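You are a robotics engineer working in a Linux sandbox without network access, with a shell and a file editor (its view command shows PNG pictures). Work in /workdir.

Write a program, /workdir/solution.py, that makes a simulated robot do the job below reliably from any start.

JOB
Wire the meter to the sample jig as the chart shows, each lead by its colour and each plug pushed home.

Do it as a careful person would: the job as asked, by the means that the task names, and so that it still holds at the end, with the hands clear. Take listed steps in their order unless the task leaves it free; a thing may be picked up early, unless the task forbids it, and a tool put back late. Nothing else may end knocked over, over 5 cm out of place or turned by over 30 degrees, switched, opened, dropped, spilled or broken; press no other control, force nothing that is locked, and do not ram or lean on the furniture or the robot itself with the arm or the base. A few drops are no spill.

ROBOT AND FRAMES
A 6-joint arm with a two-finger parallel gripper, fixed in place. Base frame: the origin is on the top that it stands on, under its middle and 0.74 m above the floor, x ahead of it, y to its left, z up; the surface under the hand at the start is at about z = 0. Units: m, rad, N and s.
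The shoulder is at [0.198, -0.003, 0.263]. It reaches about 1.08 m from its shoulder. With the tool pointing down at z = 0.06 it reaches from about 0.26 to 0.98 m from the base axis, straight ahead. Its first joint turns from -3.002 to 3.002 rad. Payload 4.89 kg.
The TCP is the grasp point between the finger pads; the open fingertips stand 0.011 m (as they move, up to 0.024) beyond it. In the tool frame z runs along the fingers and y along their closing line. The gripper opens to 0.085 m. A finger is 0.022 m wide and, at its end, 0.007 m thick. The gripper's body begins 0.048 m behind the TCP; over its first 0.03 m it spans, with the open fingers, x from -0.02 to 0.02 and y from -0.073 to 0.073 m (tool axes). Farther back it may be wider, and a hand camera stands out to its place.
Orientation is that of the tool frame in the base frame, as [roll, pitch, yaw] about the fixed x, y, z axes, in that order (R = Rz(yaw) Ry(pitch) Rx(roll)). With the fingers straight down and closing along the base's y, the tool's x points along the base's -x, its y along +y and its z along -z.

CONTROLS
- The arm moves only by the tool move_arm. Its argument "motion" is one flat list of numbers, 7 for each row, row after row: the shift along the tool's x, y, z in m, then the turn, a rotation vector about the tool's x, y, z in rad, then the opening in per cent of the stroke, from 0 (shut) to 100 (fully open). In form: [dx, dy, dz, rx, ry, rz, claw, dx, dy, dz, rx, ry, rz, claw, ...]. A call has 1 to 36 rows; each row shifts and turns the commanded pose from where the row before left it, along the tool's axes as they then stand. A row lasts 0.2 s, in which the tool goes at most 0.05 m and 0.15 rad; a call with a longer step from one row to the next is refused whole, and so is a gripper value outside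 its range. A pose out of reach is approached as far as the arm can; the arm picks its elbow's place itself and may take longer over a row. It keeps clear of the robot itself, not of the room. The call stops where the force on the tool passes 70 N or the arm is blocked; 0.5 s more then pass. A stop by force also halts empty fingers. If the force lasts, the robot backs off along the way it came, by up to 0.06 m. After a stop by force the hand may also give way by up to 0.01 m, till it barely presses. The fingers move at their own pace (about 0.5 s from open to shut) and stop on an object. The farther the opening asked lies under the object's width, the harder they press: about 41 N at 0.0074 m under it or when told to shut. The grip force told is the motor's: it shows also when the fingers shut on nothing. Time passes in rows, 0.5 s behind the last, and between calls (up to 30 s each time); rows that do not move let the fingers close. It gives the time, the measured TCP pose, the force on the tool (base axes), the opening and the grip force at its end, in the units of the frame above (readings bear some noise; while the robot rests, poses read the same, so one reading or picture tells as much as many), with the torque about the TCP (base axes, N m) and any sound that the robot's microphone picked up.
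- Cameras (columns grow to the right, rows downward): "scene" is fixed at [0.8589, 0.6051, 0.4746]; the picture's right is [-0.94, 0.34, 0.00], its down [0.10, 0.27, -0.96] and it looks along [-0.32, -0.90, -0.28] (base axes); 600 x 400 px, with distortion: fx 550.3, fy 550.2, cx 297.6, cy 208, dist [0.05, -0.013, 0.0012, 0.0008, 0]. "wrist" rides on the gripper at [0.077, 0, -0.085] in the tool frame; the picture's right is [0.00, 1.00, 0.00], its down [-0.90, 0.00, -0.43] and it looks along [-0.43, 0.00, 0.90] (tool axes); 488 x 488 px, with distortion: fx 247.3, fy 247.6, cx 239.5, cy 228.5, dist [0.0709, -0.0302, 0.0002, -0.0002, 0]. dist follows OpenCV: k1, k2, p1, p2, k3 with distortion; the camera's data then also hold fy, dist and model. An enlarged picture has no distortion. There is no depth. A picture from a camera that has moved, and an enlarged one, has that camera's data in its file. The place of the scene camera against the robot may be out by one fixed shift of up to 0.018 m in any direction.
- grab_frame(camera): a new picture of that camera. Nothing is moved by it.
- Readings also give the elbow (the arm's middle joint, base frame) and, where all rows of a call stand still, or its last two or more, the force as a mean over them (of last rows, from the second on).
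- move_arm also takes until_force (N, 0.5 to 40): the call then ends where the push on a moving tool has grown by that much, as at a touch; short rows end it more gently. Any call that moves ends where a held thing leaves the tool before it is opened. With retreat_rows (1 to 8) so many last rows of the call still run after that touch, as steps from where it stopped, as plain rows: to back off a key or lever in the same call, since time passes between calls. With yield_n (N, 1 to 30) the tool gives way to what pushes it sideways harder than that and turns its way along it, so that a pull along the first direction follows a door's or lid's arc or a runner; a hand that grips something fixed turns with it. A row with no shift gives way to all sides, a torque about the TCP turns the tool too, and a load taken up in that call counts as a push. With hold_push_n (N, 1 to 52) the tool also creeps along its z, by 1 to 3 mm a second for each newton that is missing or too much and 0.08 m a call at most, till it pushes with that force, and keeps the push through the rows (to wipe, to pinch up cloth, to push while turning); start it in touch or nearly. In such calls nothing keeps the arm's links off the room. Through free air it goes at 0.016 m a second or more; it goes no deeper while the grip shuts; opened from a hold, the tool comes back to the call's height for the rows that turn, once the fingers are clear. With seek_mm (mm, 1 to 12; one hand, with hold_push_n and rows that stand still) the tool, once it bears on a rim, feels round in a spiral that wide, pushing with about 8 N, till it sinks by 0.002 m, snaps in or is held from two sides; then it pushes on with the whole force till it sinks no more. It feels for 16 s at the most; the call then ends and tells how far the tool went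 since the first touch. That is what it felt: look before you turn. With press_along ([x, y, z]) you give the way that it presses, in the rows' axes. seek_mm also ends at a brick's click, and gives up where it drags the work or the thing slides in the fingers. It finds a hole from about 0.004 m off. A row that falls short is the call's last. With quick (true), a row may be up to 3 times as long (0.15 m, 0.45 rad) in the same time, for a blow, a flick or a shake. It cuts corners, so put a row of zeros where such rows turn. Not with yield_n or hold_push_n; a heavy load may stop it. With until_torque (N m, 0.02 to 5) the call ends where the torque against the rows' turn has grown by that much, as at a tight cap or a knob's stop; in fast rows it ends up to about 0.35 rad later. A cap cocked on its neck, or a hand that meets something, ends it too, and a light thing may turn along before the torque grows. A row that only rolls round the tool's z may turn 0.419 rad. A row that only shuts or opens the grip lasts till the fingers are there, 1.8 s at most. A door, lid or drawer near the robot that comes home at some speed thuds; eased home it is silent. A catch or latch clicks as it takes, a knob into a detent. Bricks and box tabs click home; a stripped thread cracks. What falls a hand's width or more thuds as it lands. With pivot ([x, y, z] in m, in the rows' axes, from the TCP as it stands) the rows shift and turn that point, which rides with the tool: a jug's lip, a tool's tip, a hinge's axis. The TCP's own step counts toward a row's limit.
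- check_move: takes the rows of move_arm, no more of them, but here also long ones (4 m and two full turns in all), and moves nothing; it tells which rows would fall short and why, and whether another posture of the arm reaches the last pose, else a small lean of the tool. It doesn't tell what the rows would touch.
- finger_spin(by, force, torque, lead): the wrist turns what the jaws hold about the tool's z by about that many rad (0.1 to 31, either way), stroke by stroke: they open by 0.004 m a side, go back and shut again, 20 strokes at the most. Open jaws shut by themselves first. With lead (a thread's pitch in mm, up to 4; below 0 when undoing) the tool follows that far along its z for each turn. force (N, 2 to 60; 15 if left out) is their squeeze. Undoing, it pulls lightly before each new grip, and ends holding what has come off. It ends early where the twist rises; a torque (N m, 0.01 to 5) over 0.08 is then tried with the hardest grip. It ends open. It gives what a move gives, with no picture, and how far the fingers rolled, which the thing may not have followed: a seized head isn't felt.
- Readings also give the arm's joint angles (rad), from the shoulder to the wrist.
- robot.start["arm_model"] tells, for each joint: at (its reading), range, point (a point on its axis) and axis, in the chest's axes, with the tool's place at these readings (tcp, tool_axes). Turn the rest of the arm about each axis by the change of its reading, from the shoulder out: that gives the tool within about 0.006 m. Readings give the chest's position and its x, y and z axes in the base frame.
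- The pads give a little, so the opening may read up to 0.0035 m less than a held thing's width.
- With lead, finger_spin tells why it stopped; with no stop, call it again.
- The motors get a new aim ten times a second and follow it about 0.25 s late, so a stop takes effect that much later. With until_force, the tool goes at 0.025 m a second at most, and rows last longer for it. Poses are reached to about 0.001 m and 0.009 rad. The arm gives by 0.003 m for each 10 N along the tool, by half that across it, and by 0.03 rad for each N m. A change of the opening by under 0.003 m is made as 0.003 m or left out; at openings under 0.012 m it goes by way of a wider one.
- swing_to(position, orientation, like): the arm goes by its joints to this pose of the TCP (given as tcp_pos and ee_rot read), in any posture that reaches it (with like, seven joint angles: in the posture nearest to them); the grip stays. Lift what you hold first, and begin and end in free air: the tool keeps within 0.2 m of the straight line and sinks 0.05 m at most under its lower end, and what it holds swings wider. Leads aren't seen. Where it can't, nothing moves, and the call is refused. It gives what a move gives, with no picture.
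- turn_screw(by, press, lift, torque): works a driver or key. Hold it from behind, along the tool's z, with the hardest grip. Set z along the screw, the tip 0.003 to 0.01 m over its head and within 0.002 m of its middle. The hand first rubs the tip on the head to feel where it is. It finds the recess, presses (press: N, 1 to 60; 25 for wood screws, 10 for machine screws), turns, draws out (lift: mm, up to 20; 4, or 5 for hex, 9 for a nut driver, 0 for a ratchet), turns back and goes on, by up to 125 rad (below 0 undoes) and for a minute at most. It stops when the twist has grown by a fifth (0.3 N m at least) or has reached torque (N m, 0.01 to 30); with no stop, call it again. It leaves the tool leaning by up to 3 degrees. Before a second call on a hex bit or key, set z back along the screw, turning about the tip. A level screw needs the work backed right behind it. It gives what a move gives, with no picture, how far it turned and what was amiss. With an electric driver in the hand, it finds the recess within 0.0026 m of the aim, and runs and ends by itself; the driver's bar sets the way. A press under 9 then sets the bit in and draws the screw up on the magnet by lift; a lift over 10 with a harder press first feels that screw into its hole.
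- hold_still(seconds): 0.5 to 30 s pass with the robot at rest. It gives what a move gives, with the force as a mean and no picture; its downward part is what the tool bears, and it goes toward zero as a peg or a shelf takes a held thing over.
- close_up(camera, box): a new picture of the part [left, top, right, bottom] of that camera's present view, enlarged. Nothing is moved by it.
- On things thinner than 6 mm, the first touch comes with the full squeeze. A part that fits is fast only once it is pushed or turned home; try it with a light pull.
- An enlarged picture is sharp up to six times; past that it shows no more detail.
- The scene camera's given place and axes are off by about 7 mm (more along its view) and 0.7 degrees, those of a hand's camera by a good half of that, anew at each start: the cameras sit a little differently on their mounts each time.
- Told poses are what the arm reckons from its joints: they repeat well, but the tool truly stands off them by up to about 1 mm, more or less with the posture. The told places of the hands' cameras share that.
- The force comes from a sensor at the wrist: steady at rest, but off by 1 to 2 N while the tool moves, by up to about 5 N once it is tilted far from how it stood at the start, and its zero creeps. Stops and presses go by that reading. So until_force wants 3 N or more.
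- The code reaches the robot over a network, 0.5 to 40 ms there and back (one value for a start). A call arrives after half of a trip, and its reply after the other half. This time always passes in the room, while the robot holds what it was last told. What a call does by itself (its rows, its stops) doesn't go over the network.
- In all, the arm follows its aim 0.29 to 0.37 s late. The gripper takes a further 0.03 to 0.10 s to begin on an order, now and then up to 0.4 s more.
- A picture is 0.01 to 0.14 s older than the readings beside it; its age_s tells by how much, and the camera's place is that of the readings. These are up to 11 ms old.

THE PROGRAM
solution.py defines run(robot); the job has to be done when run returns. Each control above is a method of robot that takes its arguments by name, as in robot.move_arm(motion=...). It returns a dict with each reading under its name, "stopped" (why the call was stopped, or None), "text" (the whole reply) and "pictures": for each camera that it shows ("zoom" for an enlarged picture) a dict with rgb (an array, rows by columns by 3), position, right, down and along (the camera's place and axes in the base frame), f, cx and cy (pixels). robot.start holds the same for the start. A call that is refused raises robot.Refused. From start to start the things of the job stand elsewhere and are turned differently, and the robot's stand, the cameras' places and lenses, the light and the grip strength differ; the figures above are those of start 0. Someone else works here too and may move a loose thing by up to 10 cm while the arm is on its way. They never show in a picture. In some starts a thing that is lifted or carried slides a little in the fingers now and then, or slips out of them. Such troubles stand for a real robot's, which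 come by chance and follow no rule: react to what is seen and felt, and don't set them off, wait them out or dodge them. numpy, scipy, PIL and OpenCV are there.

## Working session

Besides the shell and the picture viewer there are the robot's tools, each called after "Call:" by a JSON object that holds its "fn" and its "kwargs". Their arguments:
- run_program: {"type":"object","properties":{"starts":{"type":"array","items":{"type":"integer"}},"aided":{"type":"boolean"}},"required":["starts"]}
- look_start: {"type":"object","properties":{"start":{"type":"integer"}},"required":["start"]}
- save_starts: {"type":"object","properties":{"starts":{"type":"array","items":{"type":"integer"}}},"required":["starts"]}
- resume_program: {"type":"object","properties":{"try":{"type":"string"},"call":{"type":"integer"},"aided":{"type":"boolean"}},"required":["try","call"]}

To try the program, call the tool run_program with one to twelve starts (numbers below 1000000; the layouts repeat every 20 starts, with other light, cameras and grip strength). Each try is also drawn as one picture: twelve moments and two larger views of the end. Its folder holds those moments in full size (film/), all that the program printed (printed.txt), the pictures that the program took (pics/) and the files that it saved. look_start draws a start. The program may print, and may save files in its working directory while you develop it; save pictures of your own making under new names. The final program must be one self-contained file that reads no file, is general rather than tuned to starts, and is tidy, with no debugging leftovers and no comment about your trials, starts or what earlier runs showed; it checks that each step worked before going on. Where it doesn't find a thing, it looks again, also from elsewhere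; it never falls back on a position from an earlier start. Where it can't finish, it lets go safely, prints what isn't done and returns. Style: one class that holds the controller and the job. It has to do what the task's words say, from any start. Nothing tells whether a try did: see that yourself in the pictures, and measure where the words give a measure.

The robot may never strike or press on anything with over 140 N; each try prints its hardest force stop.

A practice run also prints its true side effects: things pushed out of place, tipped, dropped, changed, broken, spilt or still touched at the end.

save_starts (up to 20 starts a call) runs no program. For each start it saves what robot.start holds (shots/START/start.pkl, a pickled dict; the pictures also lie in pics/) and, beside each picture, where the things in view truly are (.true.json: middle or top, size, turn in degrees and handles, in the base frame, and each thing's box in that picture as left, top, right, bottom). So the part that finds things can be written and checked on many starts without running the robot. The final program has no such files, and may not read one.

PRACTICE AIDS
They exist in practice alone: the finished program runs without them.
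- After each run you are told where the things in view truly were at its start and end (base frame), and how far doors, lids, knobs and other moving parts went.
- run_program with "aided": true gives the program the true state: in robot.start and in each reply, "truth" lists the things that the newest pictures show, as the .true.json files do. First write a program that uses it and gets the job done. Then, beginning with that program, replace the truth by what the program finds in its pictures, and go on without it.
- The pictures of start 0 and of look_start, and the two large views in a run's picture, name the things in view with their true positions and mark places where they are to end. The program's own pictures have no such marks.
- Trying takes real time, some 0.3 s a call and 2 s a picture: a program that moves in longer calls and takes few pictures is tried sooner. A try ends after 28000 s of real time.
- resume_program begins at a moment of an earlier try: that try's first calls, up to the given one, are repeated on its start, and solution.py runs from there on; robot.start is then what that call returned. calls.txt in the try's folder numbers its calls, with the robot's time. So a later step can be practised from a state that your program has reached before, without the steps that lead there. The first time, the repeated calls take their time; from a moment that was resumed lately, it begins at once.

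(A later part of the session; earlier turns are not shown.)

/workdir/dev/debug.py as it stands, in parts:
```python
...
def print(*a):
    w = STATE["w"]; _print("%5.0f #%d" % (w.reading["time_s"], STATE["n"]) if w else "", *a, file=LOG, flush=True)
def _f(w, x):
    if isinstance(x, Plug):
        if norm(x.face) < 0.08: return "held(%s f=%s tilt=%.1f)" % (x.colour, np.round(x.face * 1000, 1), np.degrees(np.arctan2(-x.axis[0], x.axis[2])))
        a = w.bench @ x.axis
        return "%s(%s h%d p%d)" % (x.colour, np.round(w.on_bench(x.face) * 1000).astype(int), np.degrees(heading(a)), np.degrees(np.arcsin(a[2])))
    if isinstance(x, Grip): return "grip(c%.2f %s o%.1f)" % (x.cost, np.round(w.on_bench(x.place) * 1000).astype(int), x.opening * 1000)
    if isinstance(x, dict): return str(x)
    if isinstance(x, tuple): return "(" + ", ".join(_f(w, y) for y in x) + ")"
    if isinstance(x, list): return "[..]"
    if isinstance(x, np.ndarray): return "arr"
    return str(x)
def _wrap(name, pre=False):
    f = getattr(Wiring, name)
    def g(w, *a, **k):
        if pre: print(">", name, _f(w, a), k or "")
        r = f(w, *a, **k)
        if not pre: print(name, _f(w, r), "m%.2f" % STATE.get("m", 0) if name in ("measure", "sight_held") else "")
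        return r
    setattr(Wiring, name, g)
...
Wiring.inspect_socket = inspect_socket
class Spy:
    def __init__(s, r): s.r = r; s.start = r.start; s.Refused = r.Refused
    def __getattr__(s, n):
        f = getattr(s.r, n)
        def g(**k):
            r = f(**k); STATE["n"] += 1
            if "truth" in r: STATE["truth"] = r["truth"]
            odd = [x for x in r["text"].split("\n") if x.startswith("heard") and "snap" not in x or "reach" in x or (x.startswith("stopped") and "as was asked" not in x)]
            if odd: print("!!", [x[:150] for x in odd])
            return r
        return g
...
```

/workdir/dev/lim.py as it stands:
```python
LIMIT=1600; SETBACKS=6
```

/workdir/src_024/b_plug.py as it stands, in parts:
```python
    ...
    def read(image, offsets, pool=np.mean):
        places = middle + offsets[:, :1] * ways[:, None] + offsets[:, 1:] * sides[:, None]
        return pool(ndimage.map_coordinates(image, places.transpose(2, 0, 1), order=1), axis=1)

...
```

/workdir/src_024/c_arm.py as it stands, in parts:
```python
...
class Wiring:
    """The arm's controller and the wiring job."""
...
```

View /tmp/m.jpg

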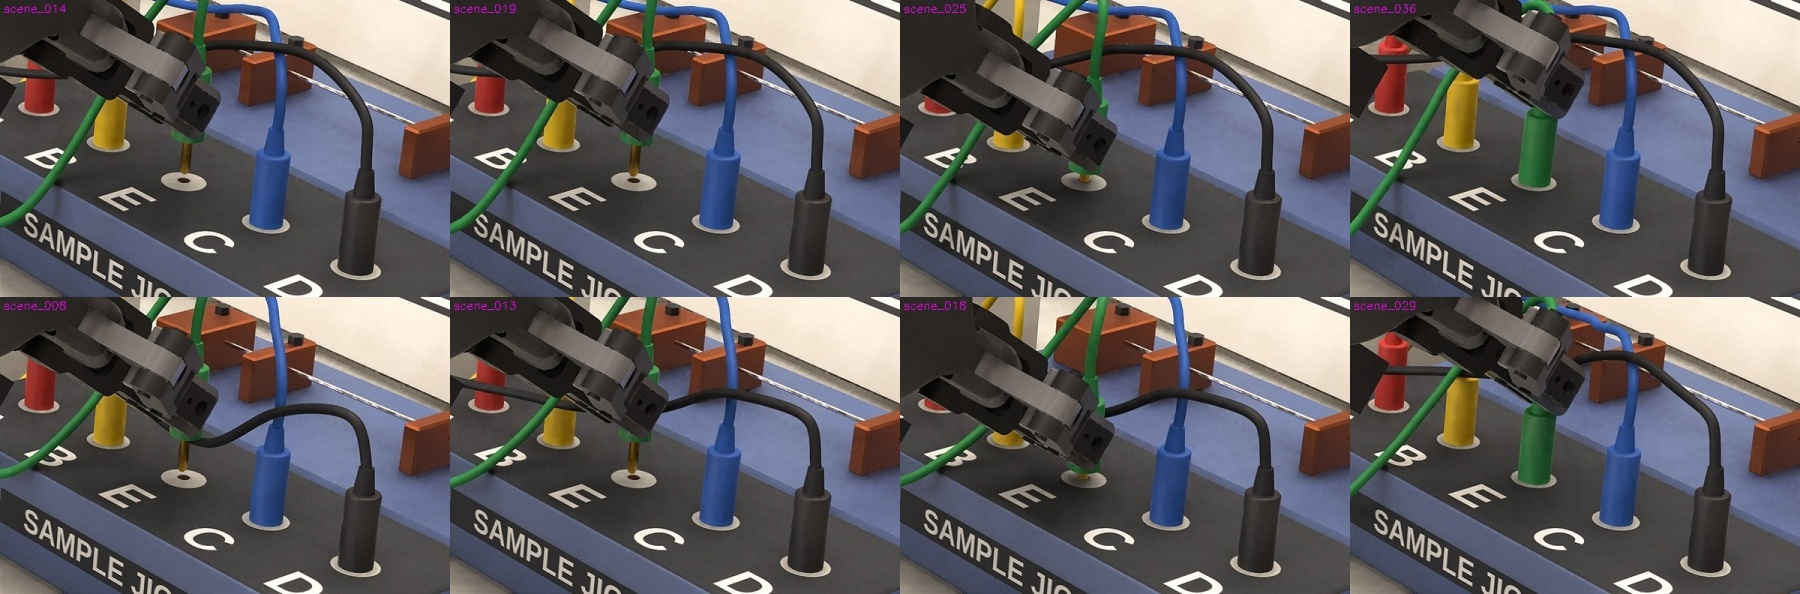

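```bash
cd /workdir && python - <<'EOF'
import re
p='/workdir/src/g_job.py'; s=open(p).read()
s=re.sub(r'\n *print\("(enter|press|pull|touch|final)".*','',s); open(p,'w').write(s)
p='/workdir/dev/debug.py'; s=open(p).read()
s=s.replace('class Spy:','''_bear = Wiring.bear_down
def bear_down(w, socket, force, *a):
    r = _bear(w, socket, force, *a); print("press", force, w.reading["gripper_width"], round(r * 1000, 1), w.reading["wrist_force"], "snap" in w.heard); return r
Wiring.bear_down = bear_down
for n in ("enter", "pull_out"): _wrap(n)
class Spy:''').replace('    return str(x)\ndef _wrap','    return "%.4f" % x if isinstance(x, float) else str(x)\ndef _wrap')
open(p,'w').write(s)
EOF
grep -n "print(" src/*.py; awk 'length>120{print FILENAME": "FNR": "length}' src/*.py; ./build.sh dev dev/lim.py; cp -r src src_030
```

```text
src/g_job.py:328:            print(f"Setback: {trouble}.")
src/g_job.py:361:            print(f"Stopped: {trouble}.")
src/g_job.py:365:        print(f"Not fully wired: {', '.join(undone)}." if undone else "All five leads are wired as the chart shows.")
src/b_table.py: 71: 123
1660 solution.py
```

Call:
{"fn": "run_program", "kwargs": {"starts": [60,61,62,64,67,71,72,73,74,75,77,79]}}

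```text
start 60: the program ran to its end; ended at 1059 s after 698 calls; force stops 0; side effects: none; picture: runs/030_start60/film.png
truly, at the start (base frame, m): red lead middle [0.547, -0.596, 0.003]; red plug middle [0.548, -0.864, 0.007], turned -9.0 degrees; red plug middle [0.546, -0.328, 0.007], turned -135.0 degrees; yellow lead middle [0.572, -0.501, 0.003]; yellow plug middle [0.573, -0.769, 0.006], turned 0.0 degrees; yellow plug middle [0.57, -0.233, 0.006], turned -179.0 degrees; blue lead middle [0.435, -0.404, 0.003]; blue plug middle [0.48, -0.659, 0.006], turned -7.0 degrees; blue plug middle [0.4, -0.144, 0.006], turned -172.0 degrees; black lead middle [0.454, -0.494, 0.004]; black plug middle [0.446, -0.759, 0.006], turned 180.0 degrees; black plug middle [0.461, -0.229, 0.006], turned 6.0 degrees; green lead middle [0.391, -0.534, 0.003]; green plug middle [0.401, -0.801, 0.007], turned -174.0 degrees; green plug middle [0.382, -0.266, 0.007], turned -3.0 degrees; wiring chart middle [0.066, -0.514, 0.133], turned 91.0 degrees
truly, at the end (base frame, m): red lead middle [0.309, -0.57, 0.096]; red plug middle [0.33, -0.74, 0.062], turned -173.0 degrees; red plug middle [0.33, -0.44, 0.062], turned -61.0 degrees; yellow lead middle [0.357, -0.549, 0.08]; yellow plug middle [0.33, -0.695, 0.062], turned -142.0 degrees; yellow plug middle [0.33, -0.395, 0.062], turned 10.0 degrees; blue lead middle [0.265, -0.479, 0.105]; blue plug middle [0.33, -0.65, 0.062], turned -166.0 degrees; blue plug middle [0.33, -0.305, 0.062], turned 2.0 degrees; black lead middle [0.268, -0.426, 0.1]; black plug middle [0.33, -0.605, 0.062], turned -169.0 degrees; black plug middle [0.33, -0.26, 0.062], turned -42.0 degrees; green lead middle [0.354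, -0.504, 0.071]; green plug middle [0.33, -0.56, 0.062], turned -178.0 degrees; green plug middle [0.33, -0.35, 0.062], turned -110.0 degrees
seated 10 real 2000 {'red': 0, 'yellow': 0, 'blue': 0, 'green': 0, 'black': 0}

start 61: the program ran to its end; ended at 1037 s after 688 calls; force stops 0; side effects: none; picture: runs/030_start61/film.png
truly, at the start (base frame, m): red lead middle [0.607, -0.458, 0.003]; red plug middle [0.596, -0.726, 0.007], turned -11.0 degrees; red plug middle [0.619, -0.19, 0.007], turned -118.0 degrees; yellow lead middle [0.433, -0.557, 0.003]; yellow plug middle [0.431, -0.825, 0.006], turned -1.0 degrees; yellow plug middle [0.434, -0.289, 0.006], turned 179.0 degrees; blue lead middle [0.537, -0.452, 0.003]; blue plug middle [0.541, -0.72, 0.006], turned 0.0 degrees; blue plug middle [0.533, -0.184, 0.006], turned -179.0 degrees; black lead middle [0.444, -0.354, 0.003]; black plug middle [0.471, -0.621, 0.007], turned -164.0 degrees; black plug middle [0.415, -0.088, 0.007], turned -171.0 degrees; green lead middle [0.479, -0.457, 0.003]; green plug middle [0.498, -0.724, 0.007], turned -172.0 degrees; green plug middle [0.458, -0.19, 0.007], turned -116.0 degrees; wiring chart middle [0.126, -0.354, 0.133], turned 92.0 degrees
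truly, at the end (base frame, m): red lead middle [0.31, -0.552, 0.113]; red plug middle [0.38, -0.69, 0.062], turned -127.0 degrees; red plug middle [0.38, -0.39, 0.062], turned -5.0 degrees; yellow lead middle [0.408, -0.495, 0.075]; yellow plug middle [0.38, -0.645, 0.062], turned 176.0 degrees; yellow plug middle [0.38, -0.345, 0.062], turned -13.0 degrees; blue lead middle [0.364, -0.419, 0.087]; blue plug middle [0.38, -0.6, 0.062], turned 180.0 degrees; blue plug middle [0.38, -0.255, 0.062], turned -64.0 degrees; black lead middle [0.332, -0.393, 0.146]; black plug middle [0.38, -0.555, 0.062], turned -123.0 degrees; black plug middle [0.38, -0.21, 0.062], turned -1.0 degrees; green lead middle [0.387, -0.448, 0.082]; green plug middle [0.38, -0.51, 0.062], turned -135.0 degrees; green plug middle [0.38, -0.3, 0.062], turned 7.0 degrees
seated 10 real 2022 {'red': 0, 'yellow': 0, 'blue': 0, 'green': 0, 'black': 0}

start 62: the program ran to its end; ended at 1199 s after 831 calls; force stops 0; side effects: rt blue lead a on the floor; rt blue lead b on the floor; picture: runs/030_start62/film.png
truly, at the start (base frame, m): red lead middle [0.574, -0.362, 0.003]; red plug middle [0.613, -0.612, 0.006], turned 166.0 degrees; red plug middle [0.522, -0.109, 0.006], turned -1.0 degrees; yellow lead middle [0.567, -0.462, 0.004]; yellow plug middle [0.568, -0.727, 0.006], turned -180.0 degrees; yellow plug middle [0.572, -0.199, 0.006], turned 12.0 degrees; blue lead middle [0.624, -0.506, 0.002]; blue plug middle [0.587, -0.761, 0.006], turned -173.0 degrees; blue plug middle [0.612, -0.272, 0.006], turned 41.0 degrees; black lead middle [0.464, -0.549, 0.003]; black plug middle [0.434, -0.815, 0.007], turned -24.0 degrees; black plug middle [0.494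, -0.283, 0.007], turned 178.0 degrees; green lead middle [0.442, -0.401, 0.003]; green plug middle [0.479, -0.664, 0.007], turned -164.0 degrees; green plug middle [0.428, -0.134, 0.006], turned 2.0 degrees
truly, at the end (base frame, m): red lead middle [0.401, -0.525, 0.061]; red plug middle [0.38, -0.69, 0.062], turned 142.0 degrees; red plug middle [0.38, -0.39, 0.062], turned 2.0 degrees; yellow lead middle [0.341, -0.525, 0.091]; yellow plug middle [0.38, -0.645, 0.062], turned -115.0 degrees; yellow plug middle [0.38, -0.345, 0.062], turned -9.0 degrees; black lead middle [0.386, -0.412, 0.092]; black plug middle [0.38, -0.555, 0.062], turned -170.0 degrees; black plug middle [0.38, -0.21, 0.062], turned -96.0 degrees; green lead middle [0.384, -0.436, 0.077]; green plug middle [0.38, -0.51, 0.062], turned -154.0 degrees; green plug middle [0.38, -0.3, 0.062], turned 2.0 degrees
seated 8 real 2046 {'red': 3, 'yellow': 0, 'blue': 2, 'green': 0, 'black': 2}

start 64: the program ran to its end; ended at 1209 s after 790 calls; force stops 0; side effects: none; picture: runs/030_start64/film.png
truly, at the start (base frame, m): red lead middle [0.559, -0.532, 0.003]; red plug middle [0.542, -0.799, 0.007], turned -12.0 degrees; red plug middle [0.575, -0.264, 0.007], turned -119.0 degrees; yellow lead middle [0.396, -0.395, 0.026]; yellow plug middle [0.434, -0.637, 0.006], turned 31.0 degrees; yellow plug middle [0.435, -0.143, 0.006], turned -2.0 degrees; blue lead middle [0.404, -0.549, 0.004]; blue plug middle [0.373, -0.81, 0.006], turned -7.0 degrees; blue plug middle [0.52, -0.321, 0.007], turned 132.0 degrees; black lead middle [0.456, -0.472, 0.004]; black plug middle [0.457, -0.738, 0.006], turned 5.0 degrees; black plug middle [0.465, -0.205, 0.006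], turned 179.0 degrees; green lead middle [0.443, -0.585, 0.003]; green plug middle [0.487, -0.849, 0.007], turned -163.0 degrees; green plug middle [0.395, -0.322, 0.007], turned -170.0 degrees; wiring chart middle [0.037, -0.607, 0.133], turned 101.0 degrees
truly, at the end (base frame, m): red lead middle [0.293, -0.618, 0.096]; red plug middle [0.33, -0.74, 0.062], turned -126.0 degrees; red plug middle [0.33, -0.44, 0.062], turned -1.0 degrees; yellow lead middle [0.326, -0.506, 0.072]; yellow plug middle [0.33, -0.695, 0.062], turned -71.0 degrees; yellow plug middle [0.33, -0.395, 0.062], turned -11.0 degrees; blue lead middle [0.313, -0.492, 0.082]; blue plug middle [0.33, -0.65, 0.062], turned 169.0 degrees; blue plug middle [0.33, -0.305, 0.062], turned 24.0 degrees; black lead middle [0.319, -0.45, 0.117]; black plug middle [0.33, -0.605, 0.062], turned -133.0 degrees; black plug middle [0.33, -0.26, 0.062], turned 6.0 degrees; green lead middle [0.352, -0.509, 0.075]; green plug middle [0.33, -0.56, 0.062], turned -179.0 degrees; green plug middle [0.33, -0.35, 0.062], turned -62.0 degrees
seated 10 real 2397 {'red': 0, 'yellow': 1, 'blue': 0, 'green': 0, 'black': 0}

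start 67: the program ran to its end; ended at 1089 s after 755 calls; force stops 0; side effects: none; picture: runs/030_start67/film.png
truly, at the start (base frame, m): red lead middle [0.51, -0.406, 0.003]; red plug middle [0.51, -0.674, 0.007], turned -8.0 degrees; red plug middle [0.51, -0.138, 0.007], turned -115.0 degrees; yellow lead middle [0.455, -0.452, 0.003]; yellow plug middle [0.456, -0.72, 0.006], turned 0.0 degrees; yellow plug middle [0.453, -0.184, 0.006], turned -179.0 degrees; blue lead middle [0.34, -0.343, 0.003]; blue plug middle [0.335, -0.611, 0.006], turned -2.0 degrees; blue plug middle [0.344, -0.075, 0.006], turned 180.0 degrees; black lead middle [0.39, -0.469, 0.003]; black plug middle [0.395, -0.737, 0.007], turned -172.0 degrees; black plug middle [0.384, -0.201, 0.007], turned -176.0 degrees; green lead middle [0.372, -0.554, 0.003]; green plug middle [0.39, -0.821, 0.007], turned -173.0 degrees; green plug middle [0.353, -0.287, 0.007], turned -35.0 degrees
truly, at the end (base frame, m): red lead middle [0.209, -0.547, 0.095]; red plug middle [0.28, -0.69, 0.062], turned -154.0 degrees; red plug middle [0.28, -0.39, 0.062], turned 2.0 degrees; yellow lead middle [0.205, -0.504, 0.094]; yellow plug middle [0.28, -0.645, 0.062], turned -135.0 degrees; yellow plug middle [0.28, -0.345, 0.062], turned 1.0 degrees; blue lead middle [0.227, -0.422, 0.127]; blue plug middle [0.28, -0.6, 0.062], turned 164.0 degrees; blue plug middle [0.28, -0.255, 0.062], turned 10.0 degrees; black lead middle [0.287, -0.38, 0.089]; black plug middle [0.28, -0.555, 0.062], turned -179.0 degrees; black plug middle [0.28, -0.21, 0.062], turned 20.0 degrees; green lead middle [0.301, -0.462, 0.075]; green plug middle [0.28, -0.51, 0.062], turned 177.0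 degrees; green plug middle [0.28, -0.3, 0.062], turned -49.0 degrees
seated 10 real 2173 {'red': 0, 'yellow': 0, 'blue': 0, 'green': 0, 'black': 0}

start 71: the program ran to its end; ended at 1091 s after 730 calls; force stops 0; side effects: none; picture: runs/030_start71/film.png
truly, at the start (base frame, m): red lead middle [0.502, -0.448, 0.003]; red plug middle [0.491, -0.715, 0.007], turned -25.0 degrees; red plug middle [0.513, -0.18, 0.007], turned -68.0 degrees; yellow lead middle [0.514, -0.6, 0.003]; yellow plug middle [0.503, -0.868, 0.006], turned -3.0 degrees; yellow plug middle [0.525, -0.332, 0.006], turned 178.0 degrees; blue lead middle [0.455, -0.522, 0.003]; blue plug middle [0.475, -0.789, 0.006], turned 4.0 degrees; blue plug middle [0.435, -0.255, 0.006], turned -175.0 degrees; black lead middle [0.388, -0.495, 0.003]; black plug middle [0.39, -0.763, 0.007], turned -173.0 degrees; black plug middle [0.385, -0.227, 0.007], turned -176.0 degrees; green lead middle [0.346, -0.572, 0.003]; green plug middle [0.353, -0.84, 0.007], turned -175.0 degrees; green plug middle [0.338, -0.304, 0.007], turned -34.0 degrees
truly, at the end (base frame, m): red lead middle [0.31, -0.589, 0.053]; red plug middle [0.28, -0.74, 0.062], turned 139.0 degrees; red plug middle [0.28, -0.44, 0.062], turned 0.0 degrees; yellow lead middle [0.299, -0.546, 0.069]; yellow plug middle [0.28, -0.695, 0.062], turned 170.0 degrees; yellow plug middle [0.28, -0.395, 0.062], turned -31.0 degrees; blue lead middle [0.229, -0.476, 0.091]; blue plug middle [0.28, -0.65, 0.062], turned 171.0 degrees; blue plug middle [0.28, -0.305, 0.062], turned -12.0 degrees; black lead middle [0.3, -0.432, 0.062]; black plug middle [0.28, -0.605, 0.062], turned 178.0 degrees; black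 plug middle [0.28, -0.26, 0.062], turned 3.0 degrees; green lead middle [0.274, -0.518, 0.097]; green plug middle [0.28, -0.56, 0.062], turned 178.0 degrees; green plug middle [0.279, -0.35, 0.062], turned -71.0 degrees
seated 10 real 2233 {'red': 0, 'yellow': 0, 'blue': 0, 'green': 1, 'black': 0}

start 72: the program ran to its end; ended at 1336 s after 869 calls; force stops 0; side effects: none; picture: runs/030_start72/film.png
truly, at the start (base frame, m): red lead middle [0.529, -0.534, 0.003]; red plug middle [0.508, -0.801, 0.007], turned -18.0 degrees; red plug middle [0.551, -0.267, 0.007], turned -84.0 degrees; yellow lead middle [0.522, -0.414, 0.003]; yellow plug middle [0.514, -0.681, 0.006], turned -3.0 degrees; yellow plug middle [0.53, -0.146, 0.006], turned 179.0 degrees; blue lead middle [0.481, -0.417, 0.003]; blue plug middle [0.469, -0.685, 0.006], turned -3.0 degrees; blue plug middle [0.493, -0.15, 0.006], turned 178.0 degrees; black lead middle [0.448, -0.549, 0.005]; black plug middle [0.416, -0.784, 0.006], turned 26.0 degrees; black plug middle [0.425, -0.328, 0.006], turned -138.0 degrees; green lead middle [0.417, -0.472, 0.003]; green plug middle [0.436, -0.739, 0.007], turned 180.0 degrees; green plug middle [0.398, -0.204, 0.007], turned 0.0 degrees; wiring chart middle [0.059, -0.559, 0.133], turned 93.0 degrees
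truly, at the end (base frame, m): red lead middle [0.263, -0.553, 0.105]; red plug middle [0.33, -0.69, 0.062], turned -124.0 degrees; red plug middle [0.33, -0.39, 0.062], turned -5.0 degrees; yellow lead middle [0.352, -0.501, 0.053]; yellow plug middle [0.33, -0.645, 0.062], turned 168.0 degrees; yellow plug middle [0.33, -0.345, 0.062], turned 10.0 degrees; blue lead middle [0.299, -0.446, 0.091]; blue plug middle [0.33, -0.6, 0.062], turned -131.0 degrees; blue plug middle [0.33, -0.255, 0.062], turned 8.0 degrees; black lead middle [0.324, -0.393, 0.1]; black plug middle [0.33, -0.555, 0.062], turned 179.0 degrees; black plug middle [0.33, -0.21, 0.062], turned 27.0 degrees; green lead middle [0.34, -0.42, 0.061]; green plug middle [0.33, -0.51, 0.062], turned -180.0 degrees; green plug middle [0.33, -0.3, 0.062], turned 74.0 degrees
seated 10 real 2495 {'red': 0, 'yellow': 0, 'blue': 0, 'green': 0, 'black': 1}

start 73: the program ran to its end; ended at 1227 s after 833 calls; force stops 0; side effects: none; picture: runs/030_start73/film.png
truly, at the start (base frame, m): red lead middle [0.518, -0.498, 0.003]; red plug middle [0.523, -0.766, 0.007], turned -7.0 degrees; red plug middle [0.513, -0.23, 0.007], turned -114.0 degrees; yellow lead middle [0.485, -0.412, 0.003]; yellow plug middle [0.492, -0.68, 0.006], turned 1.0 degrees; yellow plug middle [0.477, -0.144, 0.006], turned -178.0 degrees; blue lead middle [0.435, -0.413, 0.003]; blue plug middle [0.433, -0.681, 0.006], turned -1.0 degrees; blue plug middle [0.435, -0.145, 0.006], turned -180.0 degrees; black lead middle [0.374, -0.506, 0.003]; black plug middle [0.363, -0.774, 0.007], turned -176.0 degrees; black plug middle [0.386, -0.239, 0.007], turned -180.0 degrees; green lead middle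 [0.35, -0.431, 0.003]; green plug middle [0.331, -0.699, 0.007], turned 179.0 degrees; green plug middle [0.367, -0.164, 0.007], turned -43.0 degrees
truly, at the end (base frame, m): red lead middle [0.24, -0.463, 0.092]; red plug middle [0.28, -0.64, 0.062], turned -180.0 degrees; red plug middle [0.28, -0.34, 0.062], turned -62.0 degrees; yellow lead middle [0.271, -0.46, 0.083]; yellow plug middle [0.28, -0.595, 0.062], turned -139.0 degrees; yellow plug middle [0.28, -0.295, 0.062], turned 8.0 degrees; blue lead middle [0.217, -0.372, 0.091]; blue plug middle [0.28, -0.55, 0.062], turned 172.0 degrees; blue plug middle [0.28, -0.205, 0.062], turned -44.0 degrees; black lead middle [0.29, -0.36, 0.087]; black plug middle [0.28, -0.505, 0.062], turned -101.0 degrees; black plug middle [0.28, -0.16, 0.062], turned 156.0 degrees; green lead middle [0.288, -0.4, 0.083]; green plug middle [0.28, -0.46, 0.062], turned -118.0 degrees; green plug middle [0.28, -0.25, 0.062], turned -3.0 degrees
seated 10 real 2536 {'red': 0, 'yellow': 0, 'blue': 0, 'green': 0, 'black': 1}

start 74: the program ran to its end; ended at 905 s after 614 calls; force stops 0; side effects: none; picture: runs/030_start74/film.png
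truly, at the start (base frame, m): red lead middle [0.596, -0.504, 0.003]; red plug middle [0.589, -0.772, 0.007], turned -10.0 degrees; red plug middle [0.602, -0.236, 0.007], turned -117.0 degrees; yellow lead middle [0.555, -0.435, 0.003]; yellow plug middle [0.555, -0.703, 0.006], turned -1.0 degrees; yellow plug middle [0.555, -0.167, 0.006], turned -179.0 degrees; blue lead middle [0.521, -0.45, 0.003]; blue plug middle [0.521, -0.718, 0.006], turned -1.0 degrees; blue plug middle [0.521, -0.182, 0.006], turned -179.0 degrees; black lead middle [0.504, -0.558, 0.003]; black plug middle [0.502, -0.827, 0.007], turned -175.0 degrees; black plug middle [0.511, -0.29, 0.007], turned 179.0 degrees; green lead middle [0.472, -0.449, 0.003]; green plug middle [0.473, -0.717, 0.007], turned -176.0 degrees; green plug middle [0.469, -0.181, 0.007], turned -35.0 degrees; wiring chart middle [0.067, -0.424, 0.133], turned 77.0 degrees
truly, at the end (base frame, m): red lead middle [0.363, -0.559, 0.09]; red plug middle [0.38, -0.69, 0.062], turned -127.0 degrees; red plug middle [0.38, -0.39, 0.062], turned 0.0 degrees; yellow lead middle [0.306, -0.502, 0.091]; yellow plug middle [0.38, -0.645, 0.062], turned -154.0 degrees; yellow plug middle [0.38, -0.345, 0.062], turned 7.0 degrees; blue lead middle [0.366, -0.423, 0.095]; blue plug middle [0.38, -0.6, 0.062], turned 179.0 degrees; blue plug middle [0.38, -0.255, 0.062], turned -61.0 degrees; black lead middle [0.401, -0.406, 0.077]; black plug middle [0.38, -0.555, 0.062], turned -179.0 degrees; black plug middle [0.38, -0.21, 0.062], turned -93.0 degrees; green lead middle [0.388, -0.418, 0.059]; green plug middle [0.38, -0.51, 0.062], turned -180.0 degrees; green plug middle [0.38, -0.3, 0.062], turned 98.0 degrees
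seated 10 real 1840 {'red': 0, 'yellow': 0, 'blue': 0, 'green': 0, 'black': 0}

start 75: the program ran to its end; ended at 1159 s after 803 calls; force stops 0; side effects: none; picture: runs/030_start75/film.png
truly, at the start (base frame, m): red lead middle [0.576, -0.354, 0.003]; red plug middle [0.588, -0.622, 0.007], turned -6.0 degrees; red plug middle [0.564, -0.086, 0.007], turned -113.0 degrees; yellow lead middle [0.555, -0.435, 0.003]; yellow plug middle [0.555, -0.703, 0.006], turned -1.0 degrees; yellow plug middle [0.555, -0.167, 0.006], turned -179.0 degrees; blue lead middle [0.521, -0.45, 0.003]; blue plug middle [0.521, -0.718, 0.006], turned -1.0 degrees; blue plug middle [0.521, -0.182, 0.006], turned -179.0 degrees; black lead middle [0.488, -0.435, 0.003]; black plug middle [0.488, -0.703, 0.007], turned -174.0 degrees; black plug middle [0.488, -0.167, 0.007], turned -177.0 degrees; green lead middle [0.456, -0.477, 0.003]; green plug middle [0.453, -0.745, 0.007], turned -177.0 degrees; green plug middle [0.458, -0.209, 0.007], turned -36.0 degrees
truly, at the end (base frame, m): red lead middle [0.407, -0.535, 0.052]; red plug middle [0.38, -0.69, 0.062], turned 125.0 degrees; red plug middle [0.38, -0.39, 0.062], turned 5.0 degrees; yellow lead middle [0.308, -0.505, 0.096]; yellow plug middle [0.38, -0.645, 0.062], turned -153.0 degrees; yellow plug middle [0.38, -0.345, 0.062], turned 9.0 degrees; blue lead middle [0.369, -0.418, 0.09]; blue plug middle [0.38, -0.6, 0.062], turned 171.0 degrees; blue plug middle [0.38, -0.255, 0.062], turned -54.0 degrees; black lead middle [0.37, -0.378, 0.079]; black plug middle [0.38, -0.555, 0.062], turned -177.0 degrees; black plug middle [0.38, -0.21, 0.062], turned -44.0 degrees; green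 lead middle [0.4, -0.457, 0.08]; green plug middle [0.38, -0.51, 0.062], turned -91.0 degrees; green plug middle [0.38, -0.3, 0.062], turned -157.0 degrees
seated 10 real 2630 {'red': 0, 'yellow': 0, 'blue': 0, 'green': 1, 'black': 0}

start 77: the program ran to its end; ended at 990 s after 677 calls; force stops 0; side effects: none; picture: runs/030_start77/film.png
truly, at the start (base frame, m): red lead middle [0.607, -0.478, 0.003]; red plug middle [0.615, -0.746, 0.007], turned -7.0 degrees; red plug middle [0.599, -0.21, 0.007], turned -114.0 degrees; yellow lead middle [0.553, -0.276, 0.003]; yellow plug middle [0.549, -0.544, 0.006], turned -1.0 degrees; yellow plug middle [0.555, -0.008, 0.006], turned 180.0 degrees; blue lead middle [0.518, -0.462, 0.003]; blue plug middle [0.504, -0.729, 0.006], turned -3.0 degrees; blue plug middle [0.531, -0.194, 0.006], turned 178.0 degrees; black lead middle [0.454, -0.427, 0.003]; black plug middle [0.412, -0.692, 0.006], turned -18.0 degrees; black plug middle [0.489, -0.162, 0.006], turned 171.0 degrees; green lead middle [0.48, -0.33, 0.003]; green plug middle [0.446, -0.596, 0.007], turned -180.0 degrees; green plug middle [0.515, -0.064, 0.007], turned -154.0 degrees; wiring chart middle [0.024, -0.435, 0.133], turned 86.0 degrees
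truly, at the end (base frame, m): red lead middle [0.343, -0.417, 0.099]; red plug middle [0.38, -0.59, 0.062], turned 178.0 degrees; red plug middle [0.38, -0.29, 0.062], turned -56.0 degrees; yellow lead middle [0.393, -0.393, 0.061]; yellow plug middle [0.38, -0.545, 0.062], turned 138.0 degrees; yellow plug middle [0.38, -0.245, 0.062], turned 10.0 degrees; blue lead middle [0.319, -0.338, 0.096]; blue plug middle [0.38, -0.5, 0.062], turned 173.0 degrees; blue plug middle [0.38, -0.155, 0.062], turned 32.0 degrees; black lead middle [0.385, -0.317, 0.091]; black plug middle [0.38, -0.455, 0.062], turned -179.0 degrees; black plug middle [0.38, -0.11, 0.062], turned -115.0 degrees; green lead middle [0.402, -0.291, 0.08]; green plug middle [0.38, -0.41, 0.062], turned -180.0 degrees; green plug middle [0.38, -0.2, 0.062], turned -24.0 degrees
seated 10 real 2098 {'red': 0, 'yellow': 0, 'blue': 0, 'green': 0, 'black': 0}

start 79: the program ran to its end; ended at 1004 s after 696 calls; force stops 0; side effects: none; picture: runs/030_start79/film.png
truly, at the start (base frame, m): red lead middle [0.718, 0.082, 0.003]; red plug middle [0.913, -0.102, 0.007], turned 39.0 degrees; red plug middle [0.522, 0.265, 0.007], turned -69.0 degrees; yellow lead middle [0.776, -0.044, 0.003]; yellow plug middle [0.975, -0.223, 0.006], turned 48.0 degrees; yellow plug middle [0.576, 0.135, 0.006], turned -131.0 degrees; blue lead middle [0.703, -0.013, 0.003]; blue plug middle [0.892, -0.203, 0.006], turned 45.0 degrees; blue plug middle [0.513, 0.176, 0.006], turned -134.0 degrees; black lead middle [0.694, -0.071, 0.003]; black plug middle [0.882, -0.262, 0.007], turned -129.0 degrees; black plug middle [0.505, 0.119, 0.007], turned -132.0 degrees; green lead middle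 [0.595, -0.05, 0.003]; green plug middle [0.782, -0.242, 0.007], turned -135.0 degrees; green plug middle [0.407, 0.141, 0.007], turned 39.0 degrees
truly, at the end (base frame, m): red lead middle [0.604, -0.239, 0.124]; red plug middle [0.756, -0.29, 0.062], turned -117.0 degrees; red plug middle [0.544, -0.078, 0.062], turned 45.0 degrees; yellow lead middle [0.623, -0.122, 0.075]; yellow plug middle [0.725, -0.258, 0.062], turned -135.0 degrees; yellow plug middle [0.513, -0.046, 0.062], turned 10.0 degrees; blue lead middle [0.56, -0.1, 0.09]; blue plug middle [0.693, -0.226, 0.062], turned -132.0 degrees; blue plug middle [0.449, 0.018, 0.062], turned -15.0 degrees; black lead middle [0.533, -0.093, 0.083]; black plug middle [0.661, -0.194, 0.062], turned -135.0 degrees; black plug middle [0.417, 0.05, 0.062], turned 95.0 degrees; green lead middle [0.553, -0.067, 0.077]; green plug middle [0.629, -0.162, 0.062], turned -136.0 degrees; green plug middle [0.481, -0.014, 0.062], turned 40.0 degrees
seated 10 real 2008 {'red': 0, 'yellow': 0, 'blue': 0, 'green': 0, 'black': 0}
```

```bash
cd /workdir; ls; ls runs | tail -20; cat runs/030_start62/log.txt | cut -c1-220 | head -150
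```

```text
__pycache__
build.sh
dev
o.png
o2.png
pics
runs
shots
solution.py
src
src_012
src_021
src_024
src_030
start0
view
024_start54
024_start55
024_start57
025_start57
026_start57
027_start57
028_start57
029_start57
030_start60
030_start61
030_start62
030_start64
030_start67
030_start71
030_start72
030_start73
030_start74
030_start75
030_start77
030_start79
   55 #44 survey {'red': (2, 1), 'yel': (2, 0), 'blu': (2, 1), 'bla': (2, 1), 'gre': (2, 0)}
   55 #44 next_plug (yellow([263 189   6] h-9 p0), 6) 
   63 #50 measure yellow([262 190   6] h-13 p0) m0.65
   63 #50 > plug_in (yellow([262 190   6] h-13 p0), grip(c0.00 [235 196  27] o19.5)) {'socket': 6}
   66 #53 top 6 None
   76 #59 take 0.0128 
   76 #59 in_hand held(yellow f=[-12.   -0.   33.6] tilt=55.2) 
   83 #63 sight_held held(yellow f=[-11.5   0.2  34.7] tilt=54.2) m0.67
   86 #66 ring 6 None
   86 #67 sight_held held(yellow f=[-12.4   0.3  33.8] tilt=55.5) m0.68
  102 #73 enter 0.0092 
  107 #77 press 5 0.0092 4.9 [1.4, -3.1, -2.6] False
  110 #79 press 32 0.0076 -0.4 [3.7, 0.2, 30.3] True
  112 #80 press 50 0.0076 -0.7 [5.6, 1.6, 49.3] True
  113 #81 press 3 0.0076 -0.7 [3.4, -2.6, 0.7] True
  140 #101 survey {'red': (2, 1), 'yel': (1, 0), 'blu': (2, 1), 'bla': (2, 1), 'gre': (2, 1)}
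  140 #101 next_plug (yellow([-294  190    6] h150 p0), 1) 
  148 #107 measure yellow([-295  190    6] h149 p0) m0.66
  148 #107 > plug_in (yellow([-295  190    6] h149 p0), grip(c0.76 [-271  175   27] o24.0)) {'socket': 1}
  151 #110 top 1 None
  160 #116 take 0.0128 
  160 #116 in_hand held(yellow f=[-11.   -0.   32.7] tilt=55.4) 
  160 #117 !! ['heard: thud, thud']
  166 #120 sight_held held(yellow f=[-10.    0.5  32.8] tilt=53.2) m0.68
  169 #123 ring 1 None
  169 #124 sight_held held(yellow f=[-10.5   0.2  32.6] tilt=54.4) m0.67
  185 #130 enter 0.0104 
  190 #134 press 5 0.0097 3.3 [0.7, -2.1, 3.8] False
  193 #136 press 32 0.0076 -0.2 [2.7, 4.3, 33.4] True
  195 #137 press 50 0.0076 -0.6 [2.9, 8.6, 50.4] True
  197 #138 press 3 0.0076 -0.6 [1.3, -2.7, 4.7] True
  224 #158 survey {'red': (2, 0), 'blu': (0, 0), 'bla': (2, 1), 'gre': (2, 0)}
  224 #158 next_plug (red([354 141   6] h0 p0), 5) 
  231 #164 measure red([354 141   6] h0 p0) m0.65
  231 #164 > plug_in (red([354 141   6] h0 p0), grip(c0.00 [326 141  27] o19.5)) {'socket': 5}
  235 #167 top 5 None
  245 #173 take 0.0128 
  245 #173 in_hand held(red f=[-11.3   0.   33. ] tilt=55.0) 
  251 #177 sight_held held(red f=[-10.1   0.3  33.9] tilt=53.6) m0.68
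  254 #180 ring 5 None
  254 #181 sight_held held(red f=[-9.9  0.3 32.9] tilt=53.9) m0.68
  270 #187 enter 0.0091 
  275 #191 press 5 0.0088 5.4 [0.7, -2.9, 0.2] False
  278 #193 press 32 0.0076 -0.2 [3.4, 1.9, 29.0] True
  280 #194 press 50 0.0076 -0.6 [3.0, 5.8, 50.4] True
  282 #195 press 3 0.0076 -0.7 [3.0, -1.7, 1.2] True
  309 #215 survey {'red': (1, 0), 'blu': (1, 0), 'bla': (2, 1), 'gre': (2, 1)}
  309 #215 next_plug (red([-25 -47   6] h-90 p0), 0) 
  316 #221 measure None m0.14
  316 #221 Setback: the red plug wasn't seen from near.
  342 #239 survey {'red': (1, 0), 'blu': (0, 0), 'bla': (2, 1), 'gre': (2, 1)}
  342 #239 next_plug (red([-23 -60   6] h115 p0), 0) 
  349 #245 measure None m0.00
  349 #245 Setback: the red plug wasn't seen from near.
  374 #263 survey {'red': (1, 0), 'blu': (1, 0), 'bla': (2, 1), 'gre': (2, 1)}
  374 #263 next_plug (red([ -3 -57   6] h-65 p0), 0) 
  382 #269 measure None m0.13
  382 #269 Setback: the red plug wasn't seen from near.
  406 #287 survey {'red': (1, 0), 'blu': (0, 0), 'bla': (2, 1), 'gre': (2, 1)}
  406 #287 next_plug (red([-174  262    6] h135 p0), 0) 
  414 #293 measure red([-178  269    6] h132 p0) m0.72
  414 #293 > plug_in (red([-178  269    6] h132 p0), grip(c0.03 [-159  248   27] o19.5)) {'socket': 0}
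  418 #296 top 0 None
  427 #302 take 0.0128 
  427 #302 in_hand held(red f=[-11.4   0.   32.9] tilt=55.0) 
  432 #306 sight_held held(red f=[-10.8   0.5  33.3] tilt=53.8) m0.61
  435 #309 ring 0 None
  435 #310 sight_held held(red f=[-11.    0.2  32.7] tilt=56.2) m0.67
  451 #316 enter 0.0105 
  456 #320 press 5 0.0092 3.4 [0.0, -1.6, 5.2] False
  459 #322 press 32 0.0076 -0.5 [0.7, 6.6, 31.7] True
  461 #323 press 50 0.0076 -0.8 [0.5, 11.6, 50.1] True
  463 #324 press 3 0.0076 -0.6 [-1.8, -2.7, 4.0] True
  490 #344 survey {'blu': (0, 0), 'bla': (2, 1), 'gre': (2, 0)}
  490 #344 next_plug (green([330  48   6] h0 p0), 7) 
  497 #350 measure green([328  47   6] h-3 p0) m0.68
  497 #350 > shift_plug (green([328  47   6] h-3 p0), grip(c0.66 [313  48  28] o19.5)) 
  497 #350 free_place green([332 115   6] h0 p0) 
  508 #356 take 0.0128 
  508 #356 in_hand held(green f=[-14.8   0.   21.6] tilt=90.0) 
  510 #357 > lay_down (held(green f=[-14.8   0.   21.6] tilt=90.0), green([332 115   6] h0 p0), 0.0050) 
  539 #377 survey {'blu': (0, 0), 'bla': (2, 1), 'gre': (2, 0)}
  539 #377 next_plug (green([335 114   6] h0 p0), 7) 
  548 #383 measure green([334 115   6] h1 p0) m0.67
  548 #383 > plug_in (green([334 115   6] h1 p0), grip(c0.00 [306 115  27] o19.5)) {'socket': 7}
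  552 #386 top 7 None
  562 #392 take 0.0128 
  562 #392 in_hand held(green f=[-11.3   0.   32.2] tilt=55.1) 
  568 #396 sight_held held(green f=[-10.3  -0.1  33.1] tilt=53.7) m0.71
  571 #399 ring 7 None
  571 #400 sight_held held(green f=[-10.    0.3  32.6] tilt=54.3) m0.68
  587 #406 enter 0.0105 
  592 #410 press 5 0.0088 4.1 [0.4, -3.2, 1.1] False
  595 #412 press 32 0.0071 -0.3 [3.0, 1.2, 31.1] True
  596 #413 press 50 0.0071 -0.8 [3.4, 3.6, 51.2] True
  598 #414 press 3 0.0071 -1.0 [1.5, -4.1, 0.2] True
  625 #434 survey {'blu': (0, 0), 'bla': (2, 1), 'gre': (1, 0)}
  625 #434 next_plug (green([-253  104    6] h170 p0), 4) 
  632 #440 measure green([-251  105    6] h168 p0) m0.68
  632 #440 > shift_plug (green([-251  105    6] h168 p0), grip(c0.70 [-237  102   28] o19.5)) 
  632 #440 free_place green([-251  140    6] h-180 p0) 
  642 #446 take 0.0128 
  642 #446 in_hand held(green f=[-15.   -0.   21.6] tilt=90.1) 
  644 #447 > lay_down (held(green f=[-15.   -0.   21.6] tilt=90.1), green([-251  140    6] h-180 p0), 0.0050) 
  673 #467 survey {'blu': (0, 0), 'bla': (2, 1), 'gre': (1, 0)}
  673 #467 next_plug (green([-254  140    6] h175 p0), 4) 
  682 #473 measure green([-253  141    6] h174 p0) m0.65
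  682 #473 > shift_plug (green([-253  141    6] h174 p0), grip(c0.69 [-238  140   28] o19.5)) 
  682 #473 free_place green([-245  165    6] h-180 p0) 
  692 #479 take 0.0128 
  692 #479 in_hand held(green f=[-15.6   0.   22.2] tilt=90.1) 
  694 #480 > lay_down (held(green f=[-15.6   0.   22.2] tilt=90.1), green([-245  165    6] h-180 p0), 0.0050) 
  723 #500 survey {'blu': (1, 0), 'bla': (2, 1), 'gre': (1, 0)}
  723 #500 next_plug (green([-244  169    6] h165 p0), 4) 
  733 #506 measure green([-245  170    6] h163 p0) m0.68
  733 #506 > shift_plug (green([-245  170    6] h163 p0), grip(c0.68 [-231  166   28] o19.5)) 
  733 #506 free_place green([-229  195    6] h-180 p0) 
  744 #512 take 0.0128 
  744 #512 in_hand held(green f=[-14.7   0.   22.3] tilt=90.2) 
  746 #513 > lay_down (held(green f=[-14.7   0.   22.3] tilt=90.2), green([-229  195    6] h-180 p0), 0.0050) 
  775 #533 survey {'blu': (0, 0), 'bla': (2, 1), 'gre': (1, 0)}
  775 #533 next_plug (green([-231  202    6] h155 p0), 4) 
  783 #539 measure green([-228  202    6] h155 p0) m0.69
  783 #539 > plug_in (green([-228  202    6] h155 p0), grip(c0.03 [-202  190   27] o19.5)) {'socket': 4}
  787 #542 top 4 None
  796 #548 take 0.0128 
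  796 #548 in_hand held(green f=[-10.9  -0.   32.1] tilt=54.9) 
  802 #552 sight_held held(green f=[-10.3  -0.   33.3] tilt=53.8) m0.71
  805 #555 ring 4 [ 1. -0.]
  805 #556 sight_held held(green f=[-10.4   1.5  31.6] tilt=56.4) m0.58
  826 #567 sight_held held(green f=[-10.1   0.3  32.7] tilt=54.0) m0.65
  832 #570 enter 0.0111 
  836 #574 press 5 0.0092 3.4 [0.4, -2.0, 5.1] False
  839 #576 press 32 0.0076 -0.3 [2.6, 4.1, 33.0] True
  841 #577 press 50 0.0076 -0.7 [1.8, 8.5, 52.9] True
  843 #578 press 3 0.0076 -0.7 [0.3, -1.9, 4.6] True
  870 #598 survey {'blu': (0, 0), 'bla': (2, 1)}
  870 #598 next_plug (black([-132  -76   55] h4 p0), 3) 
  878 #604 measure None m0.21
  878 #604 Setback: the black plug wasn't seen from near.
  902 #622 survey {'blu': (0, 0), 'bla': (2, 1)}
  902 #622 next_plug (black([-136  -79   55] h0 p0), 3) 
  910 #628 measure None m0.20
  910 #628 Setback: the black plug wasn't seen from near.
  935 #646 survey {'blu': (0, 0), 'bla': (2, 0)}
  935 #646 next_plug (black([-379   54    6] h-175 p0), 3) 
  944 #652 measure black([-376   55    6] h-168 p0) m0.33
  944 #652 > plug_in (black([-376   55    6] h-168 p0), grip(c0.00 [-349   61   27] o19.5)) {'socket': 3}
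  947 #655 top 3 None
  958 #661 take 0.0128 
```

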